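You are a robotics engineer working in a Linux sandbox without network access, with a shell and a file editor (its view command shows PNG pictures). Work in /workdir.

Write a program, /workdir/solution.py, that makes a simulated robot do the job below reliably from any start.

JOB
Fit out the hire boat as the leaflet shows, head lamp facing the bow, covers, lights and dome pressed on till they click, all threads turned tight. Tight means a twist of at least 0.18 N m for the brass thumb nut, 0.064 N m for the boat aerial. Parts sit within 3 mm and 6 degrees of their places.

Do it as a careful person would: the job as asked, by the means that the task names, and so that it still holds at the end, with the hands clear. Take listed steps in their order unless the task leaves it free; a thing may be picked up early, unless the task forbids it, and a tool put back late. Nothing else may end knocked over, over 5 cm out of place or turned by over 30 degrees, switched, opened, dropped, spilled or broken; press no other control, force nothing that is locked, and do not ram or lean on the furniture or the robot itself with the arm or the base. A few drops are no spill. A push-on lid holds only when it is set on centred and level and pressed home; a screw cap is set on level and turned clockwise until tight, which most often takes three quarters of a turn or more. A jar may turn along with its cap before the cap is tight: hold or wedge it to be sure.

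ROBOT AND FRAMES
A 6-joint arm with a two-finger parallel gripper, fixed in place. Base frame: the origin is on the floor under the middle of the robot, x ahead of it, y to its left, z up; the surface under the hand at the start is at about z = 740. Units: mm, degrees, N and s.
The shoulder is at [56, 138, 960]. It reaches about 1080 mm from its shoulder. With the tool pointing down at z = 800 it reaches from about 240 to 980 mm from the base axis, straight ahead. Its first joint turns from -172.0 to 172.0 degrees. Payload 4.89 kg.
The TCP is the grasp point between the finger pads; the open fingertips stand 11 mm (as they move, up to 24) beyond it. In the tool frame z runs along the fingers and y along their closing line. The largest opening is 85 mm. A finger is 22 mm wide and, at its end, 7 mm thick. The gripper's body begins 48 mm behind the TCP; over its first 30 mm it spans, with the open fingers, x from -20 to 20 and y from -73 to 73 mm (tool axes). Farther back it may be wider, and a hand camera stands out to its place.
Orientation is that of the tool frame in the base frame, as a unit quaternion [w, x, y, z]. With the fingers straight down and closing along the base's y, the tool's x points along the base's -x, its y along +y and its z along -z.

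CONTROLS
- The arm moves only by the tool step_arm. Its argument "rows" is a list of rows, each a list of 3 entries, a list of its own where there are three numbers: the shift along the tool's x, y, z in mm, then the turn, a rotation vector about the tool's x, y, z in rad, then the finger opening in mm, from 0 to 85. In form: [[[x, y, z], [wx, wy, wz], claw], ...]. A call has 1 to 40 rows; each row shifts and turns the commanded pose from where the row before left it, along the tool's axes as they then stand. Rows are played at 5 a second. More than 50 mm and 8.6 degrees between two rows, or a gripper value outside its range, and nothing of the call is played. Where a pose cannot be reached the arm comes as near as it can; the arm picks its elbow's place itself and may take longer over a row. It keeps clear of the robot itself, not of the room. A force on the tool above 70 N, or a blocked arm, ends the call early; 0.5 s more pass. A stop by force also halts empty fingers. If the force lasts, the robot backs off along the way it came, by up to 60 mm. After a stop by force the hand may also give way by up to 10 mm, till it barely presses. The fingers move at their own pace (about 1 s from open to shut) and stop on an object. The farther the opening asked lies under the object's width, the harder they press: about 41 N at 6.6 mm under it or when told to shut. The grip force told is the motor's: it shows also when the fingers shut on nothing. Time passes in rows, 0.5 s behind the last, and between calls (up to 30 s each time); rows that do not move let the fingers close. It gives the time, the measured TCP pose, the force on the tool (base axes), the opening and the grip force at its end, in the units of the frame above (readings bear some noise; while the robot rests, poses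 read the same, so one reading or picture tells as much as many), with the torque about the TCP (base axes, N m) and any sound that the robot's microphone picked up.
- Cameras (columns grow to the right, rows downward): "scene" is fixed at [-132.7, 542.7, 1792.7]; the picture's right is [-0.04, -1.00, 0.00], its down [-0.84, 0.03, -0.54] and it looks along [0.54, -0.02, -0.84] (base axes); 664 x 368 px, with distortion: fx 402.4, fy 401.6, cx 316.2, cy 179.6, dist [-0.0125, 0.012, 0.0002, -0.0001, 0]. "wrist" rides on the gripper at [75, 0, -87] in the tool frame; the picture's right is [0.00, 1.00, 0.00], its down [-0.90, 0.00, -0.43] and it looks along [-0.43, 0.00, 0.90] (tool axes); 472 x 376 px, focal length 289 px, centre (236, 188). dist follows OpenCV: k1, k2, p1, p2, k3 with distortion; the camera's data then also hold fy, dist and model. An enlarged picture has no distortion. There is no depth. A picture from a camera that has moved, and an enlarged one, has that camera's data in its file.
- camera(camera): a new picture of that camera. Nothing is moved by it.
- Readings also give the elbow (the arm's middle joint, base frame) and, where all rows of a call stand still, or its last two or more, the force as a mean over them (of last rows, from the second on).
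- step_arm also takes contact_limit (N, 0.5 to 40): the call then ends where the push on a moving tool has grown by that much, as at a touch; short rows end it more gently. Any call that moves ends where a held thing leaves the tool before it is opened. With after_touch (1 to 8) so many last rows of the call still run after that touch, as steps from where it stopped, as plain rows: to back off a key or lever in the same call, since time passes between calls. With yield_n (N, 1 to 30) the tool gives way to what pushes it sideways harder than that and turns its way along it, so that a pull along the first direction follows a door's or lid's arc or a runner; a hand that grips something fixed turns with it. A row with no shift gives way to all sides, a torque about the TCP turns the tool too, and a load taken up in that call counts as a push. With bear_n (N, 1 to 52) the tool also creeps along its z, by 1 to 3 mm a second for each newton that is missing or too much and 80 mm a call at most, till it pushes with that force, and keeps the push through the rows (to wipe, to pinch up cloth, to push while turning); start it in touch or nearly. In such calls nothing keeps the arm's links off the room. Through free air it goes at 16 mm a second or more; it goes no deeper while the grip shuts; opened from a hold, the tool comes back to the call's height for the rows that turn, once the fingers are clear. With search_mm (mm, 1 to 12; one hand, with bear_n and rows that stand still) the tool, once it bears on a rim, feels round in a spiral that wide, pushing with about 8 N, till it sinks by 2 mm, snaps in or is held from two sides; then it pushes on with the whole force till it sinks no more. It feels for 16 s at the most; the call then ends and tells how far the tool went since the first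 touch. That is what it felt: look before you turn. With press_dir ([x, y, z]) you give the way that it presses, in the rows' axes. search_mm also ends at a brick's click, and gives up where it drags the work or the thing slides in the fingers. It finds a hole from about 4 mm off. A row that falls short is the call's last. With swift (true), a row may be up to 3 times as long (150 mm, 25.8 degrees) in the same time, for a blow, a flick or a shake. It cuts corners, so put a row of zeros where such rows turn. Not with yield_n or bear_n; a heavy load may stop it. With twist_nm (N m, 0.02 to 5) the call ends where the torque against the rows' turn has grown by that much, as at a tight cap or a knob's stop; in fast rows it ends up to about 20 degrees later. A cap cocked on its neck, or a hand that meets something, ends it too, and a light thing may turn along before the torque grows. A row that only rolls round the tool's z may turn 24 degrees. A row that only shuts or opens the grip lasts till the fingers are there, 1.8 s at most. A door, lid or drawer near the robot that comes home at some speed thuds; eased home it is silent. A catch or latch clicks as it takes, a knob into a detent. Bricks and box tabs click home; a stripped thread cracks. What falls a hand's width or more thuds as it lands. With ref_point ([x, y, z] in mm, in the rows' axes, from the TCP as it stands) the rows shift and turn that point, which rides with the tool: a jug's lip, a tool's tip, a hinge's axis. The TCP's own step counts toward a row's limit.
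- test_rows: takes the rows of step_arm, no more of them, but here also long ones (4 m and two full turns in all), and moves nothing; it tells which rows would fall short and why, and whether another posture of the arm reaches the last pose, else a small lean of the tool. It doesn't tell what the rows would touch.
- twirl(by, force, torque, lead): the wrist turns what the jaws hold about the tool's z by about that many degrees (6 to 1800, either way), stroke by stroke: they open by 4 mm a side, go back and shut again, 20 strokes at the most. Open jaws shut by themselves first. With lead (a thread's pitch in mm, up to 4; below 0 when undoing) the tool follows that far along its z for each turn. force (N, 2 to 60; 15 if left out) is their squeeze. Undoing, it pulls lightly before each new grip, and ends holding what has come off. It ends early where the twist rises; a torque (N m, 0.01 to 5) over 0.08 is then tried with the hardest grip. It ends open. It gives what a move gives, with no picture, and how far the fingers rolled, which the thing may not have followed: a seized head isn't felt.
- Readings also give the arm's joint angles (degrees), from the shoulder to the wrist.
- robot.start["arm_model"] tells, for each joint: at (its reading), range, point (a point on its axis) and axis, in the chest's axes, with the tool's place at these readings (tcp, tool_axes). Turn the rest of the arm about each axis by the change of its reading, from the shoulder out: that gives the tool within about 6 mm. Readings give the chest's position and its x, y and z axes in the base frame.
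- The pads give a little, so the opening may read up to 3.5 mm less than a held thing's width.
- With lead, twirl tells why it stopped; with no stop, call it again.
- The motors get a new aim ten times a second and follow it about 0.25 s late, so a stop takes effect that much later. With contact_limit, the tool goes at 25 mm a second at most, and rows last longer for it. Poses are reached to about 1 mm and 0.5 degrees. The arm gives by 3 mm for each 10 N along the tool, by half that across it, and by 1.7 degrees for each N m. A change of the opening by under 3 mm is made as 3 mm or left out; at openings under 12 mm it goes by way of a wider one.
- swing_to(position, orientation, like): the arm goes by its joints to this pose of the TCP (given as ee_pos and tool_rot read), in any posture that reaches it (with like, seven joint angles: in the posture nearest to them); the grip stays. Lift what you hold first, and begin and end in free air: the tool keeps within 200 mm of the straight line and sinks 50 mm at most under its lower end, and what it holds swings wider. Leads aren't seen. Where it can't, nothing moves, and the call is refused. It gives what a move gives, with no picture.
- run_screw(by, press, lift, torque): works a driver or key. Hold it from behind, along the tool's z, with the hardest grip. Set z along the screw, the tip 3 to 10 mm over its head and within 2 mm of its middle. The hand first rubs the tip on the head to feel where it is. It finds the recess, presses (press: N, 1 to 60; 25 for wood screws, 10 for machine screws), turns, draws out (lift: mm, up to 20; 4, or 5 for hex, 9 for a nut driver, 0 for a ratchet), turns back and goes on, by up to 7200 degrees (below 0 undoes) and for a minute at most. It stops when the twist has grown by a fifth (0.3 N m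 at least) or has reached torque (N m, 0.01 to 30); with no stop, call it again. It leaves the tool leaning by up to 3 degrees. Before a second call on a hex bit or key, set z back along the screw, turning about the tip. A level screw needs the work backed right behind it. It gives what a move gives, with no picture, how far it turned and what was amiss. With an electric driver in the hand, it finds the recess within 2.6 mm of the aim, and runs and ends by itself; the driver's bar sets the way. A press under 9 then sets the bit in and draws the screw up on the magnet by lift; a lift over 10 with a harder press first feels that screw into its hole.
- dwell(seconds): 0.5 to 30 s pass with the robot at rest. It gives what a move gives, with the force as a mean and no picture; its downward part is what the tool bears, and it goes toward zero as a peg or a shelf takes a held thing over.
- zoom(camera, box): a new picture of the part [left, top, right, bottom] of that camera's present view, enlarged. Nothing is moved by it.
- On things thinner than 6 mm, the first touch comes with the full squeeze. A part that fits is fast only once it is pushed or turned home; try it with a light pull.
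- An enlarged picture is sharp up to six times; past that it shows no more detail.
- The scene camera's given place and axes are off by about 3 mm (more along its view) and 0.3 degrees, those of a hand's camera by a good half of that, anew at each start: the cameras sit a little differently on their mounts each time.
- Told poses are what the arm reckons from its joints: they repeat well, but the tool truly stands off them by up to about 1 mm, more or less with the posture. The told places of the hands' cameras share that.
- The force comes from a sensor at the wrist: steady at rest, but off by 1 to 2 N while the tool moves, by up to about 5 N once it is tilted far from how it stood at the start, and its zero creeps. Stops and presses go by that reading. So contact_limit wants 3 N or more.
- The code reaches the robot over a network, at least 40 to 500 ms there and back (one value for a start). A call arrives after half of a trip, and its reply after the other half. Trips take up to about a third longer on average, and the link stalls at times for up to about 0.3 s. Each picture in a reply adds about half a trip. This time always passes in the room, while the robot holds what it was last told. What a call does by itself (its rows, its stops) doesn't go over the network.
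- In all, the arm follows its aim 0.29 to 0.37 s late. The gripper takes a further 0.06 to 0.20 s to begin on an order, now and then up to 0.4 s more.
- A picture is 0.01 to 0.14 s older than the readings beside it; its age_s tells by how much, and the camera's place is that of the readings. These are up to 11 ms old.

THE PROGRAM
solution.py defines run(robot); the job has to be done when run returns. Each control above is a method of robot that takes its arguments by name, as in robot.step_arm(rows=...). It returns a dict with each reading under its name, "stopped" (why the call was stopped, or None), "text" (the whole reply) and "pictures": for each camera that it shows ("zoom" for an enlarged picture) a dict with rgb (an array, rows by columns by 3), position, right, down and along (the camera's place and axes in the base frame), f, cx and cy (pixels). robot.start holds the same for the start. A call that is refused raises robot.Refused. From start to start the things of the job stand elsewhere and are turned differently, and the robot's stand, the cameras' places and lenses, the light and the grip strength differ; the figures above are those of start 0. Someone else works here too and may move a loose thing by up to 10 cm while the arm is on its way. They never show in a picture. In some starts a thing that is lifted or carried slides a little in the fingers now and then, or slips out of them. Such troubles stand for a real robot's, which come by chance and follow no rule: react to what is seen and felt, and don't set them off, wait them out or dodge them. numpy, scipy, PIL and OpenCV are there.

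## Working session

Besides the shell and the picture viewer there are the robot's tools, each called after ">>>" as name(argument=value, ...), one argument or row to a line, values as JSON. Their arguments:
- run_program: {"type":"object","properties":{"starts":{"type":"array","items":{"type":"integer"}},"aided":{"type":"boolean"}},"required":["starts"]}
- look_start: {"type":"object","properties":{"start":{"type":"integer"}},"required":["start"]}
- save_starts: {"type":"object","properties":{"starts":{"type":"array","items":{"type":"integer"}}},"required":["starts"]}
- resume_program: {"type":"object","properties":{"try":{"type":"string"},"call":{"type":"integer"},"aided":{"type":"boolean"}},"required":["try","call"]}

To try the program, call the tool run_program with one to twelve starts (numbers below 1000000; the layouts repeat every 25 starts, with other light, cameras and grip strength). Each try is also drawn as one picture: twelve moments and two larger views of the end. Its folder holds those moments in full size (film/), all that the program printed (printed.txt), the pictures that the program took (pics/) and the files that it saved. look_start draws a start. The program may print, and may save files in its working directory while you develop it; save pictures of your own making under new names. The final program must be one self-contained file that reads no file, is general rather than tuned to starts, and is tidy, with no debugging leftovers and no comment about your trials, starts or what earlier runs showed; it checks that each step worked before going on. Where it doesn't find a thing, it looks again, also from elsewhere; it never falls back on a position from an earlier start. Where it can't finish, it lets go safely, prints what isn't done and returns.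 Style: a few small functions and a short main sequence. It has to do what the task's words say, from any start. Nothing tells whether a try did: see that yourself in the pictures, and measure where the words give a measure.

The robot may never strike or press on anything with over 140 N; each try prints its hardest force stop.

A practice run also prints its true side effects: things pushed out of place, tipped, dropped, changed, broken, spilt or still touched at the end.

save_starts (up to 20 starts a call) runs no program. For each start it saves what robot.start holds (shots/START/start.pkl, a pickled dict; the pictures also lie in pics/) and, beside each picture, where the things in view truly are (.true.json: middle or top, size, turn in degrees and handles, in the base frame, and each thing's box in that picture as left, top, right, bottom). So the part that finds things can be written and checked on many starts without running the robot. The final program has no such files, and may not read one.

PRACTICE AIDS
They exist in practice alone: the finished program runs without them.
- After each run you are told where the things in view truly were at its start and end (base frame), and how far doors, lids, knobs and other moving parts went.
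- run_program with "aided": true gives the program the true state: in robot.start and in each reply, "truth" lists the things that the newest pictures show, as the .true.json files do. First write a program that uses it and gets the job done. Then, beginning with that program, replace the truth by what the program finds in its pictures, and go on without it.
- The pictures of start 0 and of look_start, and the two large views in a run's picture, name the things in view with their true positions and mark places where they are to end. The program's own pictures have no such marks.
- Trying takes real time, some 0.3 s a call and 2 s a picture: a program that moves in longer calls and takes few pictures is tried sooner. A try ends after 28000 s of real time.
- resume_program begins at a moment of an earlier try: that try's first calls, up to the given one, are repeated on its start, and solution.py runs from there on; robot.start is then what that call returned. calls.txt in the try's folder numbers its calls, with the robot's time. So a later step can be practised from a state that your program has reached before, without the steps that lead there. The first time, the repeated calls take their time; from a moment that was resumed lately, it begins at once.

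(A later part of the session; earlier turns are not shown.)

```bash
cd /workdir && cat src/e_arm.py src/f_world.py
```

```text
# ---------------------------------------------------------------- moving

class Trouble(Exception):
    """A step did not work out; it may be tried again."""


class Arm:
    """The robot's calls, with its latest readings."""

    def __init__(self, robot):
        self.robot, self.opening, self.correction, self.clicked = robot, 85, np.eye(4), False
        self.held = self.hold = self.in_hand = None
        self.note(robot.start)
        self.lens = robot.camera(camera="wrist")["pictures"]["wrist"]

    def note(self, reply):
        """Take in a reply's readings; returns why the call was stopped, or None."""
        self.tool = pose(Rotation.from_quat(reply["tool_rot"], scalar_first=True).as_matrix(), reply["ee_pos"])
        self.joints, self.width, self.moving = np.delete(reply["joint angles"], 2), reply["gripper_width"], True
        self.clicked |= bool(re.search("heard:.*(snap|click)", reply.get("text", "")))
        if self.held and ("left the tool" in (reply.get("stopped") or "") or self.width < 0.45 * self.hold.width):
            self.held.last_seen, self.held = np.r_[self.tool[:2, 3], BENCH], None
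            raise Trouble("it slipped out of the fingers")
        return reply.get("stopped")

    def load(self):
        return [(self.held.shape, self.in_hand)] if self.held else []

    def follow(self, poses, pace=48, **options):
        """Go through the poses, by pace mm a row at the most; returns why the arm was stopped, or None."""
        rows, last = [], self.tool
        for target in poses:
            d = between(last, target)
            count = max(1, math.ceil(max(norm(d[:3]) / pace, norm(d[3:]) / 8.4)))
            for k in range(count):
                step = between(nudge(d * k / count), nudge(d * (k + 1) / count))
                rows.append([step[:3].tolist(), np.radians(step[3:]).tolist(), float(self.opening)])
            last = target
        stops = (self.note(self.robot.step_arm(rows=rows[k:k + 40], **options)) for k in range(0, len(rows), 40))
        return next(filter(None, stops), None)

    def grip(self, opening):
        self.opening = float(np.clip(opening, 0, 85))
        self.follow([self.tool] * 2)

    def bear(self, force, **options):
        """Push straight down with that force."""
        self.follow([self.tool] * 5, bear_n=force, press_dir=(-self.tool[2, :3]).tolist(), **options)

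    def rest(self):
        if self.moving:
            self.note(self.robot.dwell(seconds=0.5))
        self.moving = False

    def look(self, at=None, size=0):
        """A wrist picture, enlarged around a ball of that radius at that point if one is given."""
        self.rest()
        screens = [(hand(round(self.width)), np.eye(4))]
        if at is not None:
            lens = self.lens
            full = np.array(np.shape(lens["rgb"])[1::-1])
            local = moved(inv(self.tool @ CAMERA @ self.correction), at)
            half = full / 2 * np.clip(size * lens["f"] / max(local[2], 1) / (full.min() / 2), 1 / 6, 1)
            if half[0] < 0.4 * full[0]:
                centre = np.clip(local[:2] / local[2] * lens["f"] + (lens["cx"], lens["cy"]), half, full - half)
                reply = self.robot.zoom(camera="wrist", box=np.r_[centre - half, centre + half].round().astype(int).tolist())
                return View(reply["pictures"]["zoom"], self.correction, screens)
        return View(self.robot.camera(camera="wrist")["pictures"]["wrist"], self.correction, screens)


def clearance(world, q, opening, load=(), ignore=()):
    """How far arm, hand and load stay from the bench and all known things at the joint angles."""
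    forearm, wrist, tool = arm_frames(q)
    bodies = [(hand(round(opening)), tool), (WRIST, wrist), (FOREARM, forearm)]
    nearest = min(moved(T, shape.corners)[:, 2].min() for shape, T in bodies) - BENCH
    bodies += [(shape, tool @ T) for shape, T in load]
    return min([nearest, FAR] + [gap(*body, *thing) for body in bodies for thing in world.bodies(ignore)])


def joint_path(stops):
    """Joint angles from stop to stop, each a row's length or less from the one before."""
    path = []
    for a, b in zip(stops, stops[1:]):
        tools = [arm_frames(a + (b - a) * s)[2] for s in np.linspace(0, 1, 9)]
        steps = [between(A, B) for A, B in zip(tools, tools[1:])]
        count = math.ceil(8 * max(max(norm(d[:3]) / 45, norm(d[3:]) / 8) for d in steps) - 0.01)
        path += [a + (b - a) * (k + 1) / count for k in range(count)]
    return path


def ascent(q, bodies, height):
    """Joint angles from q straight up till the bodies on the tool are above the height, drawn in as reach needs."""
    tool, stops = arm_frames(q)[2], [q]
    rise = height - min(moved(tool @ T, shape.corners)[:, 2].min() for shape, T in bodies)
    inward = np.array([60, 0]) - tool[:2, 3]
    for z in np.linspace(0, rise, math.ceil(max(rise, 0) / 43) + 1)[1:]:
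        options = (joints_for(shift(*inward * share, z) @ tool, 3) for share in np.arange(0, 0.5, 0.02))
        stops += itertools.islice((option for option in options if option is not None), 1)
    return stops


def route(arm, world, goal):
    """Joint angles of a free way to the goal that passes over the things on the bench, or None."""
    start, load = arm.joints, arm.load()
    bodies = [(hand(round(arm.width)), np.eye(4)), *load]
    ends = min(clearance(world, q, arm.width, load) for q in (start, goal))
    near = norm(arm_frames(goal)[2][:3, 3] - arm.tool[:3, 3]) < 70
    for needed, height in itertools.product((12, 4), (0,) * bool(near) + (185, 260, 340)):
        path = joint_path(ascent(start, bodies, BENCH + height) + ascent(goal, bodies, BENCH + height)[::-1])
        checks = path + [(a + b) / 2 for a, b in zip([start] + path, path)]
        if all(clearance(world, q, arm.width, load) > min(needed, ends - 2) for q in checks):
            return path
    return None


def travel(arm, world, tool):
    goal = joints_for(tool, 2)
    path = None if goal is None else route(arm, world, goal)
    if path is None:
        raise Trouble("no free way")
    if arm.follow([arm_frames(q)[2] for q in path], pace=25 if arm.held else 48) or abs(between(arm.tool, tool)).max() > 5:
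        raise Trouble("stopped on the way")


def go_look(arm, world, target, distance, lean=0, side=None):
    """Bring the camera to see the target from about that distance, lean from the vertical and bearing."""
    options = []
    for tilt, bearing, scale in itertools.product((0, 12, 24, 36, 48), range(0, 360, 15), (1, 0.8)):
        camera = shift(*target) @ turn("z", bearing) @ turn("x", 180 + tilt) @ shift(0, 0, -distance * scale) @ turn("x", -8)
        tool, off = camera @ inv(CAMERA), 0 if side is None else abs(wrap(bearing - side))
        q = joints_for(tool)
        if q is not None and off < 50:
            cost = abs(tilt - lean) + off / 3 + 0.06 * abs(q - arm.joints).max() + 60 * (1 - scale)
            options.append((cost, q, tool, camera[:3, 3]))
    for _, q, tool, eye in sorted(options, key=lambda option: option[0]):
        hidden = any(shape.blocks(moved(inv(T), [target]), moved(inv(T), eye))[0] for shape, T in world.bodies())
        if not hidden and tool[2, 3] > target[2] + 90 and clearance(world, q, arm.width, arm.load()) > 20 and route(arm, world, q):
            return travel(arm, world, tool)
    raise Trouble("no place to look from")
# ---------------------------------------------------------------- finding things

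STAND = Shape([lathe(60, 0, (120, 700), (120, 1000), sides=12)], spacing=12)
WALL = Shape([box(0, 30, 1600, 60, 0, 700)], spacing=30)


class Thing:
    """A part: loose at a pose (None while that isn't known), or mounted at a seat in the hull's frame."""

    def __init__(self, kind):
        self.kind, self.shape = kind, kind.bulk
        self.pose = self.seat = self.last_seen = None

    def lose(self):
        if self.pose is not None:
            self.pose, self.last_seen = None, self.pose[:3, 3]


class World:
    """Where everything on the bench is believed to be."""

    def __init__(self):
        self.hull = self.card = self.area = None
        self.things, self.ground = [Thing(step.kind) for step in STEPS], []

    def loose(self):
        return [thing for thing in self.things if thing.pose is not None]

    def missing(self, held=None):
        return [thing for thing in self.things if thing.pose is None and thing.seat is None and thing is not held]

    def bodies(self, ignore=()):
        bodies = [(STAND, np.eye(4))]
        if self.hull is not None and BOAT not in ignore:
            bodies.append((HULL, self.hull))
        if self.card is not None and CARD not in ignore:
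            behind = moved(inv(self.area) @ self.card, (0, 215, 0))[1]
            bodies += [(LEAFLET, self.card), (WALL, self.area @ shift(0, behind, 0))]
        return bodies + [(thing.shape, thing.pose if thing.seat is None else self.hull @ thing.seat) for thing in self.things
                         if thing not in ignore and (thing.pose is not None or thing.seat is not None)]


def level(T, z):
    return shift(*T[:2, 3], z) @ turn("z", heading(T[:, 0]))


def best_match(kind, views, area, size, others, least):
    """The pose of a large thing that one of the pictures shows clearly, or None."""
    matches = [match(kind, T, [view], others) for view in views
               for T in guesses(kind, np.eye(4), view, area, size, uncovered(view, area[2, 3] + 1, others), 4)]
    return max([(least, None), *matches], key=lambda match: match[0])[1]


def overviews(arm):
    """Pictures of the whole bench: from the scene camera, then from both with the arm swung about at its height."""
    start = arm.joints
    for swing in (0, -30, 30, -60, 60):
        arm.follow([arm_frames(q)[2] for q in joint_path([arm.joints, start + (swing, 0, 0, 0, 0, 0)])])
        yield [arm.look(), View(arm.robot.camera(camera="scene")["pictures"]["scene"])]


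def find_boat(arm, world):
    """Find the hull and the leaflet; the bench's frame has x along the hull and y away from the robot."""
    for views in overviews(arm):
        if world.hull is None:
            world.hull = best_match(BOAT, views[::-1], shift(0, 0, BENCH + DECK), (2200, 2200), (), 0.45)
        if world.hull is not None:
            world.area = level(world.hull, BENCH) @ turn("z", 180 * (world.hull[:2, 1] @ world.hull[:2, 3] < 0))
            world.card = best_match(CARD, views, world.area, (1400, 900), world.bodies(), 0.33)
        if world.card is not None:
            return
    raise Trouble("the hull or the leaflet can't be seen")


def calibrate(arm, world):
    """Learn how the hand's camera sits, from the hull seen under three rolls of the wrist."""
    above = shift(*world.hull[:3, 3] + (0, 0, 185)) @ turn("z", heading(world.hull[:, 3])) @ DOWN
    q, views = joints_for(above), []
    if q is None:
        raise Trouble("the hull is out of reach")
    for q[5] in (-120, 0, 120):
        travel(arm, world, arm_frames(q)[2])
        views.append(arm.look())
    hull = settle(BOAT, world.hull, views, (), (25, 15, 10))
    x = fit(HULL_TOP, views, lambda x, view: view.camera @ inv(nudge(x[6:])) @ inv(view.camera) @ hull @ nudge(x[:6]),
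            (10, 10, 1, 0.2, 0.2, 3, 2, 2, 2, 0.3, 0.3, 0.3), (8, 5, 3, 2))
    world.hull, arm.correction = hull @ nudge(x[:6]), nudge(x[6:])


def spot(world, views, held=None, toppled=False):
    """Give poses to those of the missing things that the pictures show."""
    missing, others, matches = world.missing(held), world.bodies(), []
    planes = [(world.area, (1440, 800))] + [(level(world.hull, BENCH + DECK), (450, 210))] * toppled
    for view, (area, size) in itertools.product(views, planes):
        free = uncovered(view, area[2, 3] + 2, others)
        for kind, count in collections.Counter(thing.kind for thing in missing).items():
            for rotation in [np.eye(4), *TOPPLED] if toppled else [kind.rest]:
                for T in guesses(kind, kind.resting(rotation), view, area, size, free, count + 2):
                    score, T = match(kind, T, [view], others)
                    if score > 0.25:
                        matches.append((*match(kind, T, views, others), kind))
    for _, T, kind in sorted(matches, key=lambda match: -match[0]):
        thing, others = next((thing for thing in world.missing(held) if thing.kind is kind), None), world.bodies()
        if thing and min(gap(kind.shape, T, *body) for body in others) > -3 and likeness(kind, T, views, others)[0] > 0.33:
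            thing.pose = T
            world.ground.append(moved(T, kind.shape.corners)[:, :2])
    if 0 < len(world.missing(held)) < len(missing):
        spot(world, views, held, toppled)


def review(world, view, held=None):
    """Follow the things in the picture that have been moved."""
    for thing in world.loose():
        score, share = likeness(thing.kind, thing.pose, [view], world.bodies([thing]))
        if share > 0.6 and score < 0.2:
            thing.lose()
    if world.missing(held):
        spot(world, [view], held)


def look_at(arm, world, target, distance, lean=0, side=None, size=None):
    """A picture of that place, or none where the camera can't get to see it."""
    try:
        go_look(arm, world, target, distance, lean, side)
    except Trouble:
        return []
    return [arm.look(target, size) if size else arm.look()]


def survey(arm, world):
    places = ((0, 190), (400, 130), (400, -130), (0, -190), (-400, -130), (-400, 130))
    views = [view for u, v in places for view in look_at(arm, world, moved(world.area, (u, v, 10)), 480)]
    world.card = settle(CARD, world.card, views, world.bodies([CARD]), (25, 15, 8, 4))
    spot(world, views)


def search(arm, world, kinds):
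    """Look for things that have just gone missing and for those of the kinds: near at first, then everywhere."""
    def wanted():
        return [thing for thing in world.missing() if thing.last_seen is not None or thing.kind in kinds]
    places = [(thing.last_seen, distance, lean) for distance, lean in ((400, 0), (320, 30))
              for thing in wanted() if thing.last_seen is not None]
    places += [(moved(world.area, (u, v, 10)), 400, 0) for v, sign in ((-190, 1), (190, -1), (0, 1))
               for u in np.linspace(-520, 520, 5) * sign if u or v]
    for place in places:
        for view in look_at(arm, world, *place) if wanted() else ():
            review(world, view)
            if any(thing.last_seen is not None for thing in world.missing()):
                spot(world, [view], toppled=True)
    for thing in world.missing():
        thing.last_seen = None
```

```bash
cd /workdir && cat src/g_plan.py src/h_work.py
```

```text
# ---------------------------------------------------------------- choosing grips

STAND_OFF = 100
MOST_LEAN = 62

# tool is the hand's pose in the thing's frame once the pads lie flat on it, entry its pose before they close.
Grip = collections.namedtuple("Grip", "cost tool entry width tilt")


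@functools.lru_cache(None)
def grips(kind):
    """The ways to hold such a thing."""
    found = []
    for rank, (side, point, width) in enumerate(kind.holds):
        for bearing, tilt, depth in itertools.product(range(side, 360, 180 if kind.period else 15),
                                                      range(-135, 136, 15), (13, 10, 7, 4, 0)):
            tool = turn("z", bearing) @ shift(*point) @ turn("y", tilt) @ DOWN @ shift(0, 0, depth - fingertip(width))
            found.append(Grip(13 - depth + 2 * rank, tool, tool, width, abs(tilt)))
    return found


def skewed(thing, grip):
    """That grip with the hand turned off square, so that the thing has to give way as the fingers close."""
    pads, upright = shift(0, 0, fingertip(grip.width) - 6), thing.pose[2, 2] > 0.9
    tool = thing.pose @ grip.tool
    limit = 0 if upright and not thing.kind.period else 90 if thing.shape.radius < 25 else 30
    turns = [(yaw, about(moved(tool @ pads, (0, 0, 0)), turn("z", yaw)) @ tool) for yaw in range(-limit, limit + 1, 15)]
    turns += [(2 * roll, tool @ pads @ turn("x", roll) @ inv(pads)) for roll in (-21, -14, -7, 7, 14, 21)]
    return [grip._replace(cost=grip.cost + abs(angle) / 2, entry=inv(thing.pose) @ T) for angle, T in turns]


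def span(kind, grip):
    """The opening at which the pads first touch the thing."""
    if grip.width < 5 or np.allclose(grip.entry, grip.tool):
        return grip.width + 0.4 * norm(between(grip.tool, grip.entry)[3:])
    points = moved(inv(grip.entry), np.r_[kind.shape.sparse, kind.skin])
    return 2 * abs(within(points, (-13, -60, -60), (13, 60, fingertip(grip.width) + 2))[:, 1]).max(initial=grip.width / 2)


def crowding(world, tools, opening, load=(), ignore=()):
    """A cost that grows as the robot comes near things at these tool poses, endless where it can't be there."""
    nearest = FAR
    for tool in tools:
        q = joints_for(tool)
        nearest = -FAR if q is None else min(nearest, clearance(world, q, opening, load, ignore))
        if nearest < 1.5:
            return math.inf
    return max(0, 5 - nearest) ** 2 + max(0, 10 - nearest) / 5


def cheapest(options, extra):
    """Of (cost, option) pairs the one that costs least with its extra cost added."""
    best = math.inf, None
    for cost, option in sorted(options, key=lambda pair: pair[0]):
        if cost + 2 > best[0]:
            break
        cost += extra(option)
        if cost < best[0]:
            best = cost, option
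    return best


def lean(tool):
    return math.degrees(math.acos(np.clip(-tool[2, 2], -1, 1)))


def slant(tool):
    """The cost of holding the hand at that lean."""
    return lean(tool) / 3 + lean(tool) ** 2 / 100


def square(tool):
    """Whether the fingers come from above and close along a level line."""
    return lean(tool) < MOST_LEAN and abs(tool[2, 1]) < 0.15


def backed(tool, *distances):
    return [tool @ shift(0, 0, -distance) for distance in distances]


def lifted(tool, *heights):
    return [shift(0, 0, height) @ tool for height in heights]


def released(width):
    return min(85, max(width + 8, 14))


def placing(world, thing, in_hand, width, targets, hover):
    """The cost and the best of the (cost, pose) targets for setting down a thing that is held so."""
    def extra(target):
        tool = target @ inv(in_hand)
        cost = crowding(world, backed(tool, 0, 20, 50, 80), released(width), ignore=[thing])
        if cost < math.inf:
            cost = max(cost, crowding(world, [tool], width, ignore=[thing]),
                       crowding(world, lifted(tool, hover), width, [(thing.shape, in_hand)], [thing]))
        return cost
    options = []
    for cost, target in targets:
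        q = joints_for(target @ inv(in_hand)) if lean(target @ inv(in_hand)) < MOST_LEAN else None
        if q is not None:
            options.append((cost + slant(target @ inv(in_hand)) / 2 + abs(q[5]) / 60, target))
    return cheapest(options, extra)


def opening_for(world, thing, grip):
    """The cost and the opening with which the hand can come in for that grip."""
    tool = thing.pose @ grip.entry
    closed = crowding(world, lifted(tool, 0, 20), grip.width, ignore=[thing])
    options = [(cost, min(85, max(14, span(thing.kind, grip) + play)))
               for cost, play in ((0, 20), (2, 12), (4, 7)) if closed < math.inf]
    return cheapest(options, lambda opening: max(closed, crowding(world, backed(tool, 0, 20, 50, STAND_OFF), opening)))


def choose_grip(arm, world, thing, choices, targets, hover):
    """The best of the grips by which the thing can be taken and set down at one of the targets, or None."""
    options, placings = [], {}
    for grip in choices:
        q = joints_for(thing.pose @ grip.entry)
        if q is not None:
            options.append((grip.cost + slant(thing.pose @ grip.entry) + abs(q[5] - arm.joints[5]) / 50, grip))

    def extra(grip):
        key = (grip.tool if thing.kind.period else grip.tool[2]).round(1).tobytes()
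        cost = opening_for(world, thing, grip)[0] if placings.get(key, 0) < math.inf else math.inf
        if cost < math.inf and key not in placings:
            placings[key] = placing(world, thing, inv(grip.tool), grip.width, targets, hover)[0]
        return cost + placings.get(key, 0)
    return cheapest(options, extra)[1]


def seats(world, step):
    """The poses in which the step's part may be mounted."""
    period = 360 if step.kind is LAMP else step.kind.period or 15
    return [(0, world.hull @ shift(*step.seat) @ turn("z", yaw)) for yaw in range(0, 360, period)]


def handy(world, thing, T):
    """Whether the thing has room at that pose and can be taken again: from above, or slanting to be stood up."""
    if min(gap(thing.shape, T, *body) for body in world.bodies([thing])) < 14:
        return False
    tilt = 0 if T[2, 2] > 0.9 else 45 if T[2, 2] > -0.9 else 135
    choices = [grip for grip in grips(thing.kind) if grip.tilt == tilt and square(T @ grip.tool)]
    return any(crowding(world, backed(T @ grip.tool, 0, 40, STAND_OFF), grip.width + 16, ignore=[thing]) < 4
               for grip in choices[4::5][::len(choices) // 30 + 1])


def parking(world, thing, near, rotation):
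    """Handy (cost, pose) targets on the bench, among the places where things are known to have stood."""
    outlines = [moved(T, shape.corners)[:, :2] for shape, T in ((HULL, world.hull), (LEAFLET, world.card))]
    ground = ConvexHull(np.vstack([*outlines, *world.ground])).equations
    rest, targets = thing.kind.resting(pose(rotation[:3, :3])), []
    places = np.r_[near[:2], BENCH] + np.array([(x, y, 0) for x in range(-600, 601, 30) for y in range(-600, 601, 30)])
    reach = norm(places[:, :2] - (60, 0), axis=1)
    places = places[((places[:, :2] @ ground[:, :2].T + ground[:, 2]).max(1) < -5) & (reach > 330) & (reach < 850)]
    for place in sorted(places, key=lambda place: norm(place - near)):
        if len(targets) < 40 and min(shape.distance(moved(inv(T), [place + (0, 0, 30)])) for shape, T in world.bodies([thing])) >= FAR:
            poses = [(norm(place[:2] - near[:2]) / 30 + abs(yaw) / 60, shift(*place) @ turn("z", yaw) @ rest) for yaw in range(-180, 180, 30)]
            if thing.kind.period == 0 and rest[2, 2] > 0.9:
                targets += poses * handy(world, thing, poses[0][1])
            else:
                targets += [(cost, T) for cost, T in poses if handy(world, thing, T)]
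    return targets


def plan(arm, world, step):
    """A part for the step, a grip, and the rotation to park it with (None where it can go straight to its seat)."""
    things = [thing for thing in world.loose() if thing.kind is step.kind]
    for thing in things:
        choices = [grip for grip in grips(step.kind) if grip.tilt <= (0 if step.twist else 15) and square(thing.pose @ grip.tool)]
        grip = choose_grip(arm, world, thing, choices, seats(world, step), step.entry + 25)
        if grip:
            return thing, grip, None
    for thing in things:
        choices = [grip for grip in grips(step.kind) if square(thing.pose @ grip.tool)]
        righting = [] if thing.pose[2, 2] > 0.9 else [np.eye(4)] if thing.pose[2, 2] > -0.9 else TOPPLED[:2]
        for rotation in [*righting, thing.pose]:
            options = [option for grip in choices for option in skewed(thing, grip)] if rotation is thing.pose else choices
            grip = choose_grip(arm, world, thing, options, parking(world, thing, thing.pose[:3, 3], rotation), 30)
            if grip:
                return thing, grip, rotation
    raise Trouble("there is no way to take it" if things else "it can't be found")
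# ---------------------------------------------------------------- handling

SLIDES = [(0, 6, 0), (0, 12, 0), (6, 2, 0), (-6, 2, 0), (0, 3, 10), (0, 3, -10)]


def sighting(arm, kind, T):
    """An enlarged picture of a thing that is expected at that pose."""
    return arm.look(moved(T, kind.shape.middle), kind.shape.radius * 1.15 + 8)


def confirm(arm, world, thing):
    """Check from here that the thing and its neighbours are where they were seen, and sharpen its pose."""
    missing = world.missing()
    review(world, arm.look())
    if any(other not in missing for other in world.missing()):
        raise Trouble("something has been moved")
    score, thing.pose = match(thing.kind, thing.pose, [sighting(arm, thing.kind, thing.pose)], world.bodies([thing]))
    if score < 0.3:
        thing.lose()
        raise Trouble("it isn't where it was seen")


def pick(arm, world, thing, grip):
    """Take the thing by that grip and lift it."""
    planned, arm.opening = thing.pose, opening_for(world, thing, grip)[1]
    travel(arm, world, *backed(planned @ grip.entry, STAND_OFF))
    confirm(arm, world, thing)
    above, tool, opening = arm.tool, thing.pose @ grip.entry, opening_for(world, thing, grip)[1]
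    if opening is None or abs(between(above @ shift(0, 0, STAND_OFF), tool)).max() > 20:
        raise Trouble("it lies otherwise than planned for")
    arm.opening = opening
    clear = min(STAND_OFF, fingertip(opening) + 12 - moved(inv(grip.entry), thing.shape.corners)[:, 2].min())
    if arm.follow(backed(tool, clear), pace=25) or arm.follow([tool], pace=4, contact_limit=5):
        arm.follow([*backed(arm.tool, clear), above], pace=25)
        raise Trouble("the fingers met something")
    arm.follow([tool])
    arm.grip(0)
    if not max(grip.width - 4.5, 1) < arm.width < span(thing.kind, grip) + 3:
        arm.grip(opening)
        arm.follow([above], pace=25)
        raise Trouble("the fingers did not close on it")
    arm.held, arm.hold, arm.in_hand = thing, grip, inv(grip.tool)
    thing.lose()
    arm.follow([[T for T in lifted(arm.tool, 0, 10, 20, 40, 60) if joints_for(T, 3) is not None][-1]], pace=10)
    view = gauge(arm, [] if np.allclose(grip.entry, grip.tool) else [inv(grip.entry)])
    if thing.kind is LAMP:
        face_lamp(arm, view)


def gauge(arm, also=()):
    """Measure in a picture how the thing sits in the fingers; it may also sit in one of the given poses."""
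    shape, pads = arm.held.kind.shape, shift(0, 0, fingertip(arm.width) - 8)
    view, roll = sighting(arm, arm.held.kind, arm.tool @ arm.in_hand), 0.02 if arm.hold.width > 5 else 2

    def fitted(start, pitch, handicap):
        def place(x, _=None):
            return view.tool @ pads @ nudge(x) @ inv(pads) @ start
        T = place(fit(shape, [view], place, (4, 0.5, 3, roll, pitch, 0.02), (4, 3, 2, 1.5, 1)))
        return support(shape, T, view) - handicap, inv(view.tool) @ T
    fits = [(0.3, arm.in_hand), *(fitted(start, pitch, pitch / 150) for start in (arm.in_hand, *also) for pitch in (0.01, 5))]
    if max(score for score, _ in fits) < 0.75:
        fits += [fitted(pads @ nudge((x, 0, z, 0, pitch, 0)) @ inv(pads) @ arm.in_hand, 5, 0.1) for x, z, pitch in SLIDES]
    arm.in_hand = max(fits, key=lambda pair: pair[0])[1]
    return view


def face_lamp(arm, view):
    """Tell the held lamp's front from its back by whether the camera sees the lenses."""
    turned_to_camera = moved(inv(view.tool @ arm.in_hand), view.eye)[0] > 0
    if not turned_to_camera:
        arm.in_hand = arm.in_hand @ turn("z", 180)
    if support(Shape(LENSES), view.tool @ arm.in_hand, view) < 0.4:
        arm.in_hand = arm.in_hand @ turn("z", 180)


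def relocate(arm, world):
    """Fit the hull anew to a picture from here, which takes out the arm's own errors."""
    view, hull = arm.look(), level(world.hull, BENCH + DECK)
    view.margin, others = 2.5, world.bodies([BOAT]) + [(shape, view.tool @ T) for shape, T in arm.load()]
    x = fit(HULL_TOP, [view], lambda x, _: hull @ nudge(x), (1, 1, 0.3, 0.05, 0.05, 0.4), (4, 3, 2, 1.5), others)
    world.hull = hull @ nudge(x)
    if support(HULL_TOP, world.hull, view, others) < 0.4:
        raise Trouble("the hull isn't where it was seen")


def let_go(arm):
    arm.held = None
    arm.grip(released(arm.hold.width))


def withdraw(arm):
    arm.follow(backed(arm.tool, 25), pace=10)
    arm.follow(backed(arm.tool, 55))


def bring(arm, world, targets, hover):
    """Carry the held thing to that height over the best of the targets, and return that target."""
    for in_hand in (arm.in_hand, inv(arm.hold.tool)):
        target = placing(world, arm.held, in_hand, arm.hold.width, targets, hover)[1]
        if target is not None and abs(between(in_hand, arm.in_hand)).max() < 5:
            travel(arm, world, *lifted(target @ inv(arm.in_hand), hover))
            return target
    raise Trouble("it can't be set down as it is held")


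def park(arm, world, rotation):
    """Set the held thing down on the bench, turned like that."""
    thing = arm.held
    target = bring(arm, world, parking(world, thing, thing.last_seen, rotation), 30)
    gauge(arm)
    tool = target @ inv(arm.in_hand)
    arm.follow(lifted(tool, 6), pace=10)
    arm.follow(lifted(tool, -4), pace=1, contact_limit=3)
    thing.pose = target
    let_go(arm)
    withdraw(arm)


def align(arm, world, seat, height):
    """Bring the held part to that height over its seat; returns the tool's pose with the part seated."""
    for _ in range(4):
        gauge(arm)
        relocate(arm, world)
        tool = world.hull @ seat @ inv(arm.in_hand)
        error = between(arm.tool @ arm.in_hand, shift(0, 0, height) @ world.hull @ seat)
        arm.follow(lifted(tool, height), pace=10)
        if norm(error[:2]) < 0.6 and abs(error[2]) < 3 and norm(error[3:]) < 0.8:
            break
    return tool


def lower(arm, tool, slack):
    """Whether the tool gets down to within slack of that pose, feeling for the way in where the part bears early."""
    arm.follow(lifted(tool, -3), pace=3, contact_limit=5)
    for _ in range(2):
        if arm.tool[2, 3] > tool[2, 3] + slack:
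            arm.bear(10, search_mm=3.5)
            arm.bear(1)
            arm.follow(lifted(arm.tool, tool[2, 3] - 3 - arm.tool[2, 3]), pace=2, contact_limit=5)
    return arm.tool[2, 3] < tool[2, 3] + slack


def upright_at(arm, point):
    """The tool's pose at that point with the fingers straight down, headed as they are now."""
    return shift(*point) @ turn("z", heading(arm.tool[:, 1]) - 90) @ DOWN


def press(arm, forces):
    """Push ever harder till a click is heard, then ease off."""
    for force in forces:
        if not arm.clicked:
            arm.bear(force)
    arm.bear(1)


def click(arm, world, thing):
    """Press the part home: while it is held, then if need be with the fingertips on its top."""
    press(arm, (16, 24, 32))
    let_go(arm)
    withdraw(arm)
    tool = upright_at(arm, moved(world.hull @ thing.seat, (0, 0, thing.shape.high[2] + fingertip(0))))
    for _ in range(2):
        if not arm.clicked:
            arm.grip(0)
            arm.follow(lifted(tool, 12), pace=20)
            arm.follow(lifted(tool, -4), pace=2, contact_limit=5)
            press(arm, (30, 42, 52, 52))
            withdraw(arm)
            relocate(arm, world)
    if not arm.clicked:
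        raise Trouble("no click was heard")


def tighten(arm, twist):
    """Turn the part, from straight above its axis, till the twist rises at once on a further try."""
    axis = moved(arm.tool @ arm.in_hand, (0, 0, inv(arm.in_hand)[2, 3]))
    let_go(arm)
    arm.follow([upright_at(arm, axis)], pace=2)
    for _ in range(8):
        reply = arm.robot.twirl(by=1080, force=20, torque=1.5 * twist, lead=0.8)
        tight = "twist" in (arm.note(reply) or "") and float(re.search(r"rolled: (\S+)", reply["text"])[1]) < 60
        if tight:
            break
    let_go(arm)
    withdraw(arm)
    if not tight:
        raise Trouble("it doesn't get tight")


def mount(arm, world, step):
    """Put the held part on its seat and fix it there."""
    thing, hover = arm.held, step.entry + 25
    seat = inv(world.hull) @ bring(arm, world, seats(world, step), hover)
    for _ in range(3):
        tool, arm.clicked = align(arm, world, seat, step.entry + 6), False
        if lower(arm, tool, 7.5 if step.twist else 9 if step.entry < 11.5 else 4.5 if step.click else 3):
            break
        arm.follow(lifted(arm.tool, tool[2, 3] + hover - arm.tool[2, 3]), pace=8)
    else:
        raise Trouble("it doesn't go in")
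    thing.seat = seat
    if step.twist:
        tighten(arm, step.twist)
    elif step.click:
        click(arm, world, thing)
    else:
        let_go(arm)
        withdraw(arm)


def do_step(arm, world, step):
    """Find the step's part, set it down within easy reach if need be, and mount it."""
    for _ in range(10):
        try:
            if arm.held:
                park(arm, world, arm.tool @ arm.in_hand)
            search(arm, world, [step.kind])
            thing, grip, rotation = plan(arm, world, step)
            pick(arm, world, thing, grip)
            if rotation is None:
                return mount(arm, world, step)
            park(arm, world, rotation)
        except Trouble as trouble:
            print(f"{step.kind.name}: {trouble}")
            if sum(thing.seat is not None for thing in world.things) > STEPS.index(step):
                raise
    raise Trouble("too many tries")


def run(robot):
    arm, world = Arm(robot), World()
    find_boat(arm, world)
    calibrate(arm, world)
    survey(arm, world)
    search(arm, world, [step.kind for step in STEPS])
    for step in STEPS:
        do_step(arm, world, step)
```

```bash
cd /workdir && cat dbg.py lib.py t6.py t7.py x1.py; cat tmp/cfg2.py; cat ed.py lg.sh
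```

```text
# development only: logging, overlays, checkpoints
import pickle,time,traceback,os
np.set_printoptions(precision=1,suppress=True,linewidth=200)
LOG=open('log.txt','w',buffering=1);N=[0];T0=time.time();CUR={}
def log(*a): print(f'[{N[0]}]',*a,file=LOG)
STD=('clock','ee_pos','tool_rot','contact_force','torque:','gripper_','joint','elbow','chest')
class Spy:
    def __init__(s,r): s.r=r;s.start=r.start;s.Refused=r.Refused
    def __getattr__(s,n):
        def f(**k):
            N[0]+=1;rep=getattr(s.r,n)(**k);CUR['clock']=rep.get('clock') or CUR.get('clock')
            if rep.get('truth') is not None and n in('camera','zoom'): CUR['truth']=rep['truth']
            if n in('camera','zoom'): return rep
            CUR['w']=(CUR.get('w',[])+[rep['gripper_width']])[-3:]
            o={a:b for a,b in k.items() if a!='rows'};ex=[l for l in rep['text'].split('\n') if not l.startswith(STD+('mean force',)) and l.strip()]
            if 'press_dir' in o: del o['press_dir']
            if (o and n!='dwell' and (rep['stopped'] or list(o)!=['contact_limit'] or CUR.get('tool') is not None)) or ex or rep['stopped']:
                z=f"dz={rep['ee_pos'][2]-CUR['tool'][2,3]:.1f}" if CUR.get('tool') is not None else ''
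                log('   ',n,o,z,'F',rep['contact_force'],'M',rep['torque'],'w',rep['gripper_width'],'|',rep['stopped'] and rep['stopped'].replace('the force on the tool changed by as much as was asked; the commanded pose now lies on the row','CONTACT@').split('@')[0],'|',' / '.join(l for l in ex if not (rep['stopped'] and rep['stopped'] in l))[:400])
            return rep
        return f
def overlay(name,v,items):
    im=np.ascontiguousarray(v.rgb[...,::-1]).astype(np.uint8)
    for sh,T,oth in items:
        for a in v.edges(sh,T,oth,700)[1].round().astype(int): im[a[1],a[0]]=(255,255,0)
    os.makedirs('ov',exist_ok=True);cv2.imwrite(f'ov/{N[0]:04d}_{name}.png',im)
def keep(name,v,*a):
    os.makedirs('dat',exist_ok=True);p=dict(rgb=v.rgb.astype(np.uint8),position=v.told[:3,3],right=v.told[:3,0],down=v.told[:3,1],along=v.told[:3,2],f=v.focal,cx=v.centre[0]+.5,cy=v.centre[1]+.5)
    pickle.dump((p,inv(v.told)@v.camera,*a),open(f'dat/{N[0]:04d}_{name}.pkl','wb'))
def wrapf(name,after=None,before=None):
    f=globals()[name]
    def g(*a,**k):
        b=before(*a,**k) if before else None
        try: r=f(*a,**k)
        except Trouble as e:
            if name!='do_step' and not hasattr(e,'x'): e.x=1;log(' !!',name,e,'w',CUR.get('w'))
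            raise
        if after: after(r,b,*a,**k)
        return r
    globals()[name]=g
_look=Arm.look
def look(s,*a,**k): CUR['view']=_look(s,*a,**k);return CUR['view']
Arm.look=look
def a_gauge(r,b,arm,*also):
    v=CUR['view'];k=arm.held.kind;P=shift(0,0,fingertip(arm.width)-8);d=between(P,arm.in_hand@inv(b)@P);su=support(k.shape,v.tool@arm.in_hand,v)
    if also or abs(d).max()>.8 or su<.6: log('  gauge'+'*'*len(also),d,f'sup {su:.2f} w {arm.width}')
    overlay('hand',v,[(k.shape,v.tool@arm.in_hand,())]);keep('hand',v,k.name,b,arm.in_hand,arm.width,bool(also))
wrapf('gauge',a_gauge,lambda arm,*a:arm.in_hand)
def a_lamp(r,b,arm,v): log('  lamp',[round(support(LENSES,v.tool@b@turn('z',a),v),2) for a in (0,180)],'lens dir',arm.in_hand[0,0].round());overlay('lens',v,[(LENSES,v.tool@arm.in_hand,())])
wrapf('face_lamp',a_lamp,lambda arm,v:arm.in_hand)
def a_mount(r,b,arm,world,step):
    T=world.hull@b.seat;v=sighting(arm,b.kind,T);o=world.bodies([b]);x=fit(b.kind.shape,[v],lambda x,_:shift(*x)@T,(3,3,3),(3,2,1.5,1),o)
    log('  seated',x,'like %.2f %.2f'%(likeness(b.kind,T,[v],o)[0],likeness(b.kind,shift(*x)@T,[v],o)[0]));overlay('seat',v,[(b.kind.shape,shift(*x)@T,o)]);keep('seat',v,b.kind.name,T)
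wrapf('mount',a_mount,lambda arm,*a:arm.held)
def a_search(r,b,arm,world,k):
    if N[0]>b: log('  searched',N[0]-b,'calls; missing',[t.kind.name for t in world.missing()])
wrapf('search',a_search,lambda *a:N[0])
def a_rel(r,b,arm,world,*a):
    v=CUR['view'];o=world.bodies([BOAT])+[(s,v.tool@T) for s,T in arm.load()]
    d=between(b,world.hull);su=support(HULL_TOP,world.hull,v,o)
    if abs(d).max()>.6 or su<.65: log('  hull',d,f'sup {su:.2f}')
    keep('hull',v,world.hull);overlay('hull',v,[(HULL_TOP,world.hull,o)])
wrapf('relocate',a_rel,lambda arm,world,*a:world.hull)
def a_conf(r,b,arm,world,t):
    v=CUR['view'];log('  confirm',between(b,t.pose),f'like {likeness(t.kind,t.pose,[v],world.bodies([t]))[0]:.2f}');overlay('see',v,[(t.kind.shape,t.pose,())]);keep('see',v,t.kind.name,t.pose)
wrapf('confirm',a_conf,lambda arm,world,t:t.pose)
def a_plan(r,b,arm,world,step):
    t,g,rot=r;CUR['tool']=None;log(f'{t.kind.name} at',t.pose[:3,3],'mount' if rot is None else 'haul' if rot is t.pose else 'right',f'tilt {g.tilt} cost {g.cost} skew {norm(between(g.tool,g.entry)[3:]):.0f} clock {CUR.get("clock")} real {time.time()-T0:.0f}')
wrapf('plan',a_plan)
wrapf('lower',None,lambda arm,tool,*a:CUR.update(tool=tool))
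wrapf('survey',lambda r,b,arm,world:log('survey missing',[t.kind.name for t in world.missing()]))
wrapf('pick');wrapf('park')
def save(arm,world,step):
    os.makedirs('ck',exist_ok=True);i=STEPS.index(step)
    pickle.dump((arm.correction,arm.opening,world.hull,world.card,world.area,world.ground,[(t.pose,t.seat,t.last_seen) for t in world.things]),open(f'ck/{i}.pkl','wb'));log('== step',i,'begins after call',N[0])
wrapf('do_step',None,save)
import random
RNG=random.Random()
_follow=Arm.follow
def follow(s,poses,pace=48,**o):
    if not s.held: CUR['carried']=0
    if s.held and CUR.get('drop') and not o:
        rows=[];last=s.tool;k=None
        for t in poses:
            d=between(last,t);c=max(1,math.ceil(max(norm(d[:3])/pace,norm(d[3:])/8.4)))
            for j in range(c):
                st=between(nudge(d*j/c),nudge(d*(j+1)/c));CUR['carried']+=norm(st[:3])
                if k is None and CUR['carried']>CUR['drop']: k=len(rows)
                rows.append([st[:3].tolist(),np.radians(st[3:]).tolist(),0. if k is None else min(85.,s.width+30)])
            last=t
        if k is not None and k<37:
            log('  FORCED DROP after',round(CUR['drop']));CUR['drop']=None
            r=s.robot.step_arm(rows=rows[:k+3]);s.opening=rows[k][2];r['stopped']='the held thing left the tool';s.note(r)
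    return _follow(s,poses,pace,**o)
Arm.follow=follow
_run=run
def run(robot):
    robot=Spy(robot);RNG.seed(int(np.asarray(robot.start['pictures']['wrist']['rgb']).sum()))
    try:
        if RESUME:
            N[0]=RESUME[2]
            arm,world=Arm(robot),World()
            arm.correction,arm.opening,world.hull,world.card,world.area,world.ground,P=pickle.load(open(f'/workdir/runs/{RESUME[0]}/ck/{RESUME[1]}.pkl','rb'))
            for t,p in zip(world.things,P): t.pose,t.seat,t.last_seen=p
            for step in STEPS[RESUME[1]:]: do_step(arm,world,step)
        else:
            del STEPS_END[:]
            _run(robot)
    except Exception: log(''.join(l for l in traceback.format_exc().splitlines(True) if '^^' not in l and 'in g' not in l and 'r=f(' not in l)[-700:]);print('EXC')
    log('end clock',CUR.get('clock'),'real',time.time()-T0)
STEPS_END=[]
_do=do_step
def do_step(arm,world,step):
    if STEPS.index(step) in ONLY:
        try: return _do(arm,world,step)
        except Trouble as e:
            if arm.held: raise
            log('GAVE UP',e)
# offline access to the sources
import os;os.environ["OMP_NUM_THREADS"]=os.environ["OPENBLAS_NUM_THREADS"]="1"
import glob,pickle,json,time,sys
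for _f in ['/workdir/src/head.py']+sorted(glob.glob('/workdir/src/[a-z]_*.py')): exec(compile(open(_f).read(),_f,'exec'))
from mont import mont
np.set_printoptions(precision=2,suppress=True,linewidth=170)
def survey(s): return pickle.load(open(glob.glob(f'/workdir/runs/00[78]_start{s}/views.pkl')[0],'rb'))
def start(s): return pickle.load(open(f'/workdir/shots/{s}/start.pkl','rb'))
def truth(s): return json.load(open(f'/workdir/shots/{s}/pics/000_scene.true.json'))['things']
def loadpic(f):
    d=json.load(open(f[:-4]+'.json'));d={k:(np.array(v) if isinstance(v,list) else v) for k,v in d.items()}
    d['rgb']=cv2.imread(f)[...,::-1].copy();return d
def bgr(v,sc=1): return cv2.resize(np.ascontiguousarray(v.rgb[...,::-1]).astype(np.uint8),None,fx=sc,fy=sc,interpolation=cv2.INTER_CUBIC)
def draw(im,v,shape,T,sc=1,col=(255,255,0),others=()):
    u=v.edges(shape,T,others,2000)[1]
    for a in ((u+.5)*sc-.5).round().astype(int):
        if 0<=a[0]<im.shape[1] and 0<=a[1]<im.shape[0]: im[a[1],a[0]]=col
    return im
def world_of(s,upto=0):
    w=World();w.hull,w.card,w.area,P=pickle.load(open(f'/workdir/tmp/det{s}.pkl','rb'))
    for i,(t,T) in enumerate(zip(w.things,P)):
        if T is not None: w.ground.append(moved(T,t.shape.corners)[:,:2])
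        if i<upto: t.seat=shift(*STEPS[i].seat)
        else: t.pose=T
    return w
def why(w,tool,opening,ignore=()):
    q=joints_for(tool)
    if q is None: return 'reach'
    f,wr,tool=arm_frames(q);names={id(k.bulk):k.name for k in globals().values() if isinstance(k,Kind)};names.update({id(HULL):'hull',id(LEAFLET):'leaflet',id(WALL):'wall',id(STAND):'stand'})
    B=[(f'hand{i}',Shape([so.corners],spacing=5),tool) for i,so in enumerate(hand(round(opening)).solids)]+[('wrist',WRIST,wr),('fore',FOREARM,f)]
    r=[(moved(T,sh.corners)[:,2].min()-BENCH,n,'bench') for n,sh,T in B]+[(gap(sh,T,*b),n,names[id(b[0])]) for n,sh,T in B for b in w.bodies(ignore)]
    return ' '.join(f'{n}-{m}:{d:.1f}' for d,n,m in sorted(r)[:3])
def ck(run,i):
    w=World();corr,op,w.hull,w.card,w.area,w.ground,P=pickle.load(open(f'/workdir/runs/{run}/ck/{i}.pkl','rb'))[:7]
    for t,p in zip(w.things,P): t.pose,t.seat,t.last_seen=p
    return w,corr
def dat(run,n):
    d=pickle.load(open(glob.glob(f'/workdir/runs/{run}/dat/{n:04d}_*.pkl')[0],'rb'));return (View(d[0],d[1]),*d[2:])
def drops(pat='014_*'):
    for f in sorted(glob.glob(f'/workdir/runs/{pat}/drop/*.pkl')):
        d=pickle.load(open(f,'rb'));d['id']=f.split('/')[-3].split('start')[1]+'/'+f[-8:-4];yield d
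def views_of(d,k): return [View(p,c,[(hand(round(d['width'])),np.eye(4))]) for p,c in d[k]]
def crop(v,c,r,n=200):
    u=v.project(c);k=r*v.focal/norm(c-v.eye);s=n/2/k
    return cv2.warpAffine(bgr(v),np.array([[s,0,n/2-s*u[0]],[0,s,n/2-s*u[1]]]),(n,n),flags=cv2.INTER_CUBIC)
KINDS={k.name:k for k in list(globals().values()) if isinstance(k,Kind)}
from lib import *
def world_d(d):
    w=World();w.hull,w.card,w.area,w.ground,P=d['world']
    for t,p in zip(w.things,P): t.pose,t.seat,t.last_seen=p
    return w
def cls(T): return 'up' if T[2,2]>.9 else 'top' if T[2,2]<-.9 else ('x' if abs(T[2,0])>.7 else 'y')
if __name__=='__main__':
  out={};rng=np.random.default_rng(0)
  for d in drops():
    t=d['truth'];K=KINDS[d['kind']]
    if not any(a in d['kind'] for a in sys.argv[1:]) or not d['close'] or not d['wide'] or t['foot_top_z'][0]>750: continue
    w=world_d(d);V=views_of(d,'close')[1:] or views_of(d,'close');o=w.bodies();t0=time.time();c=np.array(t['centre'])
    P=lie_of(K,V,[shift(*(c[:2]+rng.normal(0,5,2)),BENCH)],o)
    if not P: print(d['id'],d['kind'],'NONE');continue
    T=P[0];e=[evidence(K,p,V,o) for p in P]
    def differs(p): return p[:3,2]@T[:3,2]<.8 or (K.period and abs(p[:3,0]@T[:3,0])<.8)
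    j=next((i for i,p in enumerate(P) if differs(p)),None);tilt=math.degrees(math.acos(np.clip(T[2,2],-1,1)));err=norm(moved(T,K.shape.middle)-c)
    print(d['id'],d['kind'][-8:],len(V),cls(T),f'err {err:.0f} ev {e[0]:.0f}',j and f'2nd {cls(P[j])} {e[j]:.0f}',f'like {likeness(K,T,V,o)[0]:.2f} {time.time()-t0:.0f}s','BAD %d'%t['tilt'] if abs(tilt-t['tilt'])>15 or err>5 else '',flush=True)
    pickle.dump(T,open(f"tmp/lie_{d['id'].replace('/','_')}.pkl",'wb'))
from t6 import *
D={d['id']:d for d in drops() if d['id'] in [a.split(':')[0] for a in sys.argv[1:]]};ims=[]
for a in sys.argv[1:]:
    i,k=a.split(':');d=D[i];K=KINDS[d['kind']];T=pickle.load(open(f"tmp/lie_{i.replace('/','_')}.pkl",'rb'));V=views_of(d,'close');T=settle(K,T,V,(),(3,2,1));v=V[int(k)]
    c=moved(T,K.shape.middle);n=330;u=v.project(c);s=n/2/(K.shape.radius*1.05*v.focal/norm(c-v.eye));im=crop(v,c,K.shape.radius*1.05,n)
    for p in (v.edges(K.shape,T,(),3000)[1]-u)*s+n/2: cv2.circle(im,tuple(int(round(x)) for x in p),1,(255,255,0),-1)
    ims.append(im)
mont(ims,'tmp/m.png',4)
NAMES={'hopper':'bait hopper','power pack':'boat power pack','green light':'green side','red light':'red side'}
def pk(v): return (dict(rgb=v.rgb.astype(np.uint8),position=v.told[:3,3],right=v.told[:3,0],down=v.told[:3,1],along=v.told[:3,2],f=v.focal,cx=v.centre[0]+.5,cy=v.centre[1]+.5),inv(v.told)@v.camera)
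def drop_test(arm,world,step):
    if step.kind not in [t.kind for t in world.loose() if not hasattr(t,'done')]: return
    for t in world.loose():
        if hasattr(t,'done'): t.kind0,t.kind=t.kind,CARD
    try: thing,grip,rot=plan(arm,world,step)
    finally:
        for t in world.loose():
            if hasattr(t,'done'): t.kind=t.kind0
    thing.done=1;was=thing.pose;CUR['drop']=RNG.uniform(60,330)
    try:
        pick(arm,world,thing,grip)
        if rot is None: bring(arm,world,seats(world,step),step.entry+25)
        else: travel(arm,world,shift(*(world.hull[:3,3]-arm.tool[:3,3])*(.4,.4,0)+(0,0,150))@arm.tool)
    except Trouble as e: log('trouble',e)
    CUR['drop']=None
    if arm.held: let_go(arm);thing.last_seen=np.r_[arm.tool[:2,3],BENCH]
    if thing.pose is not None: return
    tool=arm.tool;views=look_at(arm,world,thing.last_seen,400);tr=list(CUR['truth']);arm.robot.camera(camera='scene');tr+=CUR['truth']
    key=NAMES.get(thing.kind.name,thing.kind.name)
    tr=[t for t in tr if key in t['name'] and all(norm(moved(o.pose,o.shape.middle)-t['centre'])>14 for o in world.loose() if o.kind is thing.kind)]
    if not tr: return log('NOT SEEN',thing.kind.name,thing.last_seen)
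    t=tr[0];c=np.array(t['centre'],float);log('LANDED',thing.kind.name,'from h',round(tool[2,3]-BENCH),'dist',round(norm(c[:2]-tool[:2,3])),'z',t['foot_top_z'],'tilt',t['tilt'],'hull',moved(inv(world.hull),c).round())
    close=[]
    if c[2]>700:
        for lean,side in ((24,None),(48,0),(48,90),(48,180),(48,270)): close+=look_at(arm,world,c+(0,0,15),max(260,thing.shape.radius*2.4),lean,side,thing.shape.radius*1.2+25)
    os.makedirs('drop',exist_ok=True)
    pickle.dump(dict(kind=thing.kind.name,index=world.things.index(thing),truth=t,was=was,tool=tool,wide=[pk(v) for v in views],close=[pk(v) for v in close],width=arm.width,world=(world.hull,world.card,world.area,world.ground,[(t.pose,t.seat,t.last_seen) for t in world.things])),open(f'drop/{N[0]:04d}.pkl','wb'))
    thing.last_seen=None
    if c[2]>700: thing.pose=shift(*c)@turn('z',t['yaw'])@turn('y',t['tilt'])@shift(*-thing.shape.middle)
_ds=do_step
def do_step(arm,world,step):
    if min(norm(world.hull[:2,3]-p) for p in MODE_A)<15:
        if STEPS.index(step) in (8,16,17,18): _ds(arm,world,step)
    else:
        try: drop_test(arm,world,step)
        except Trouble as e: log('trouble',e)
MODE_A=[[591.0, 383.0], [544.0, 479.0], [669.0, 324.0]]
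def sub(f,a,b,n=1):
    f=f if '.' in f else __import__('glob').glob(f'/workdir/src/{f}_*.py')[0]
    s=open(f).read();assert a in s,(f,a);open(f,'w').write(s.replace(a,b) if n==0 else s.replace(a,b,n))
def cut(f,a,b,new):
    f=f if '.' in f else __import__('glob').glob(f'/workdir/src/{f}_*.py')[0]
    s=open(f).read();i=s.index(a);j=len(s) if b is None else s.index(b,i+1);open(f,'w').write(s[:i]+new+s[j:])
#!/bin/bash
# lg.sh run from to: compact log between calls
awk -v a=$2 -v b=$3 '{n=substr($1,2,length($1)-2)+0; if(n>=a&&n<=b)print}' runs/$1/log.txt | grep -v "== step" | sed -e "s/step_arm //; s/'//g; s/; the commanded pose is now the measured one//; s/| None |/|/; s/stopped in row/row/; s/ M \[[^]]*\]//; s/  */ /g; s/contact_limit/cl/; s/the tool went since the first touch/went/; s/it sank and bears again, or is held from two sides/SANK/;s/the twist at the wrist rose to the torque asked for/TWIST/; s/, force: 20//; s/, lead: 0.8//" | cut -c1-170
```

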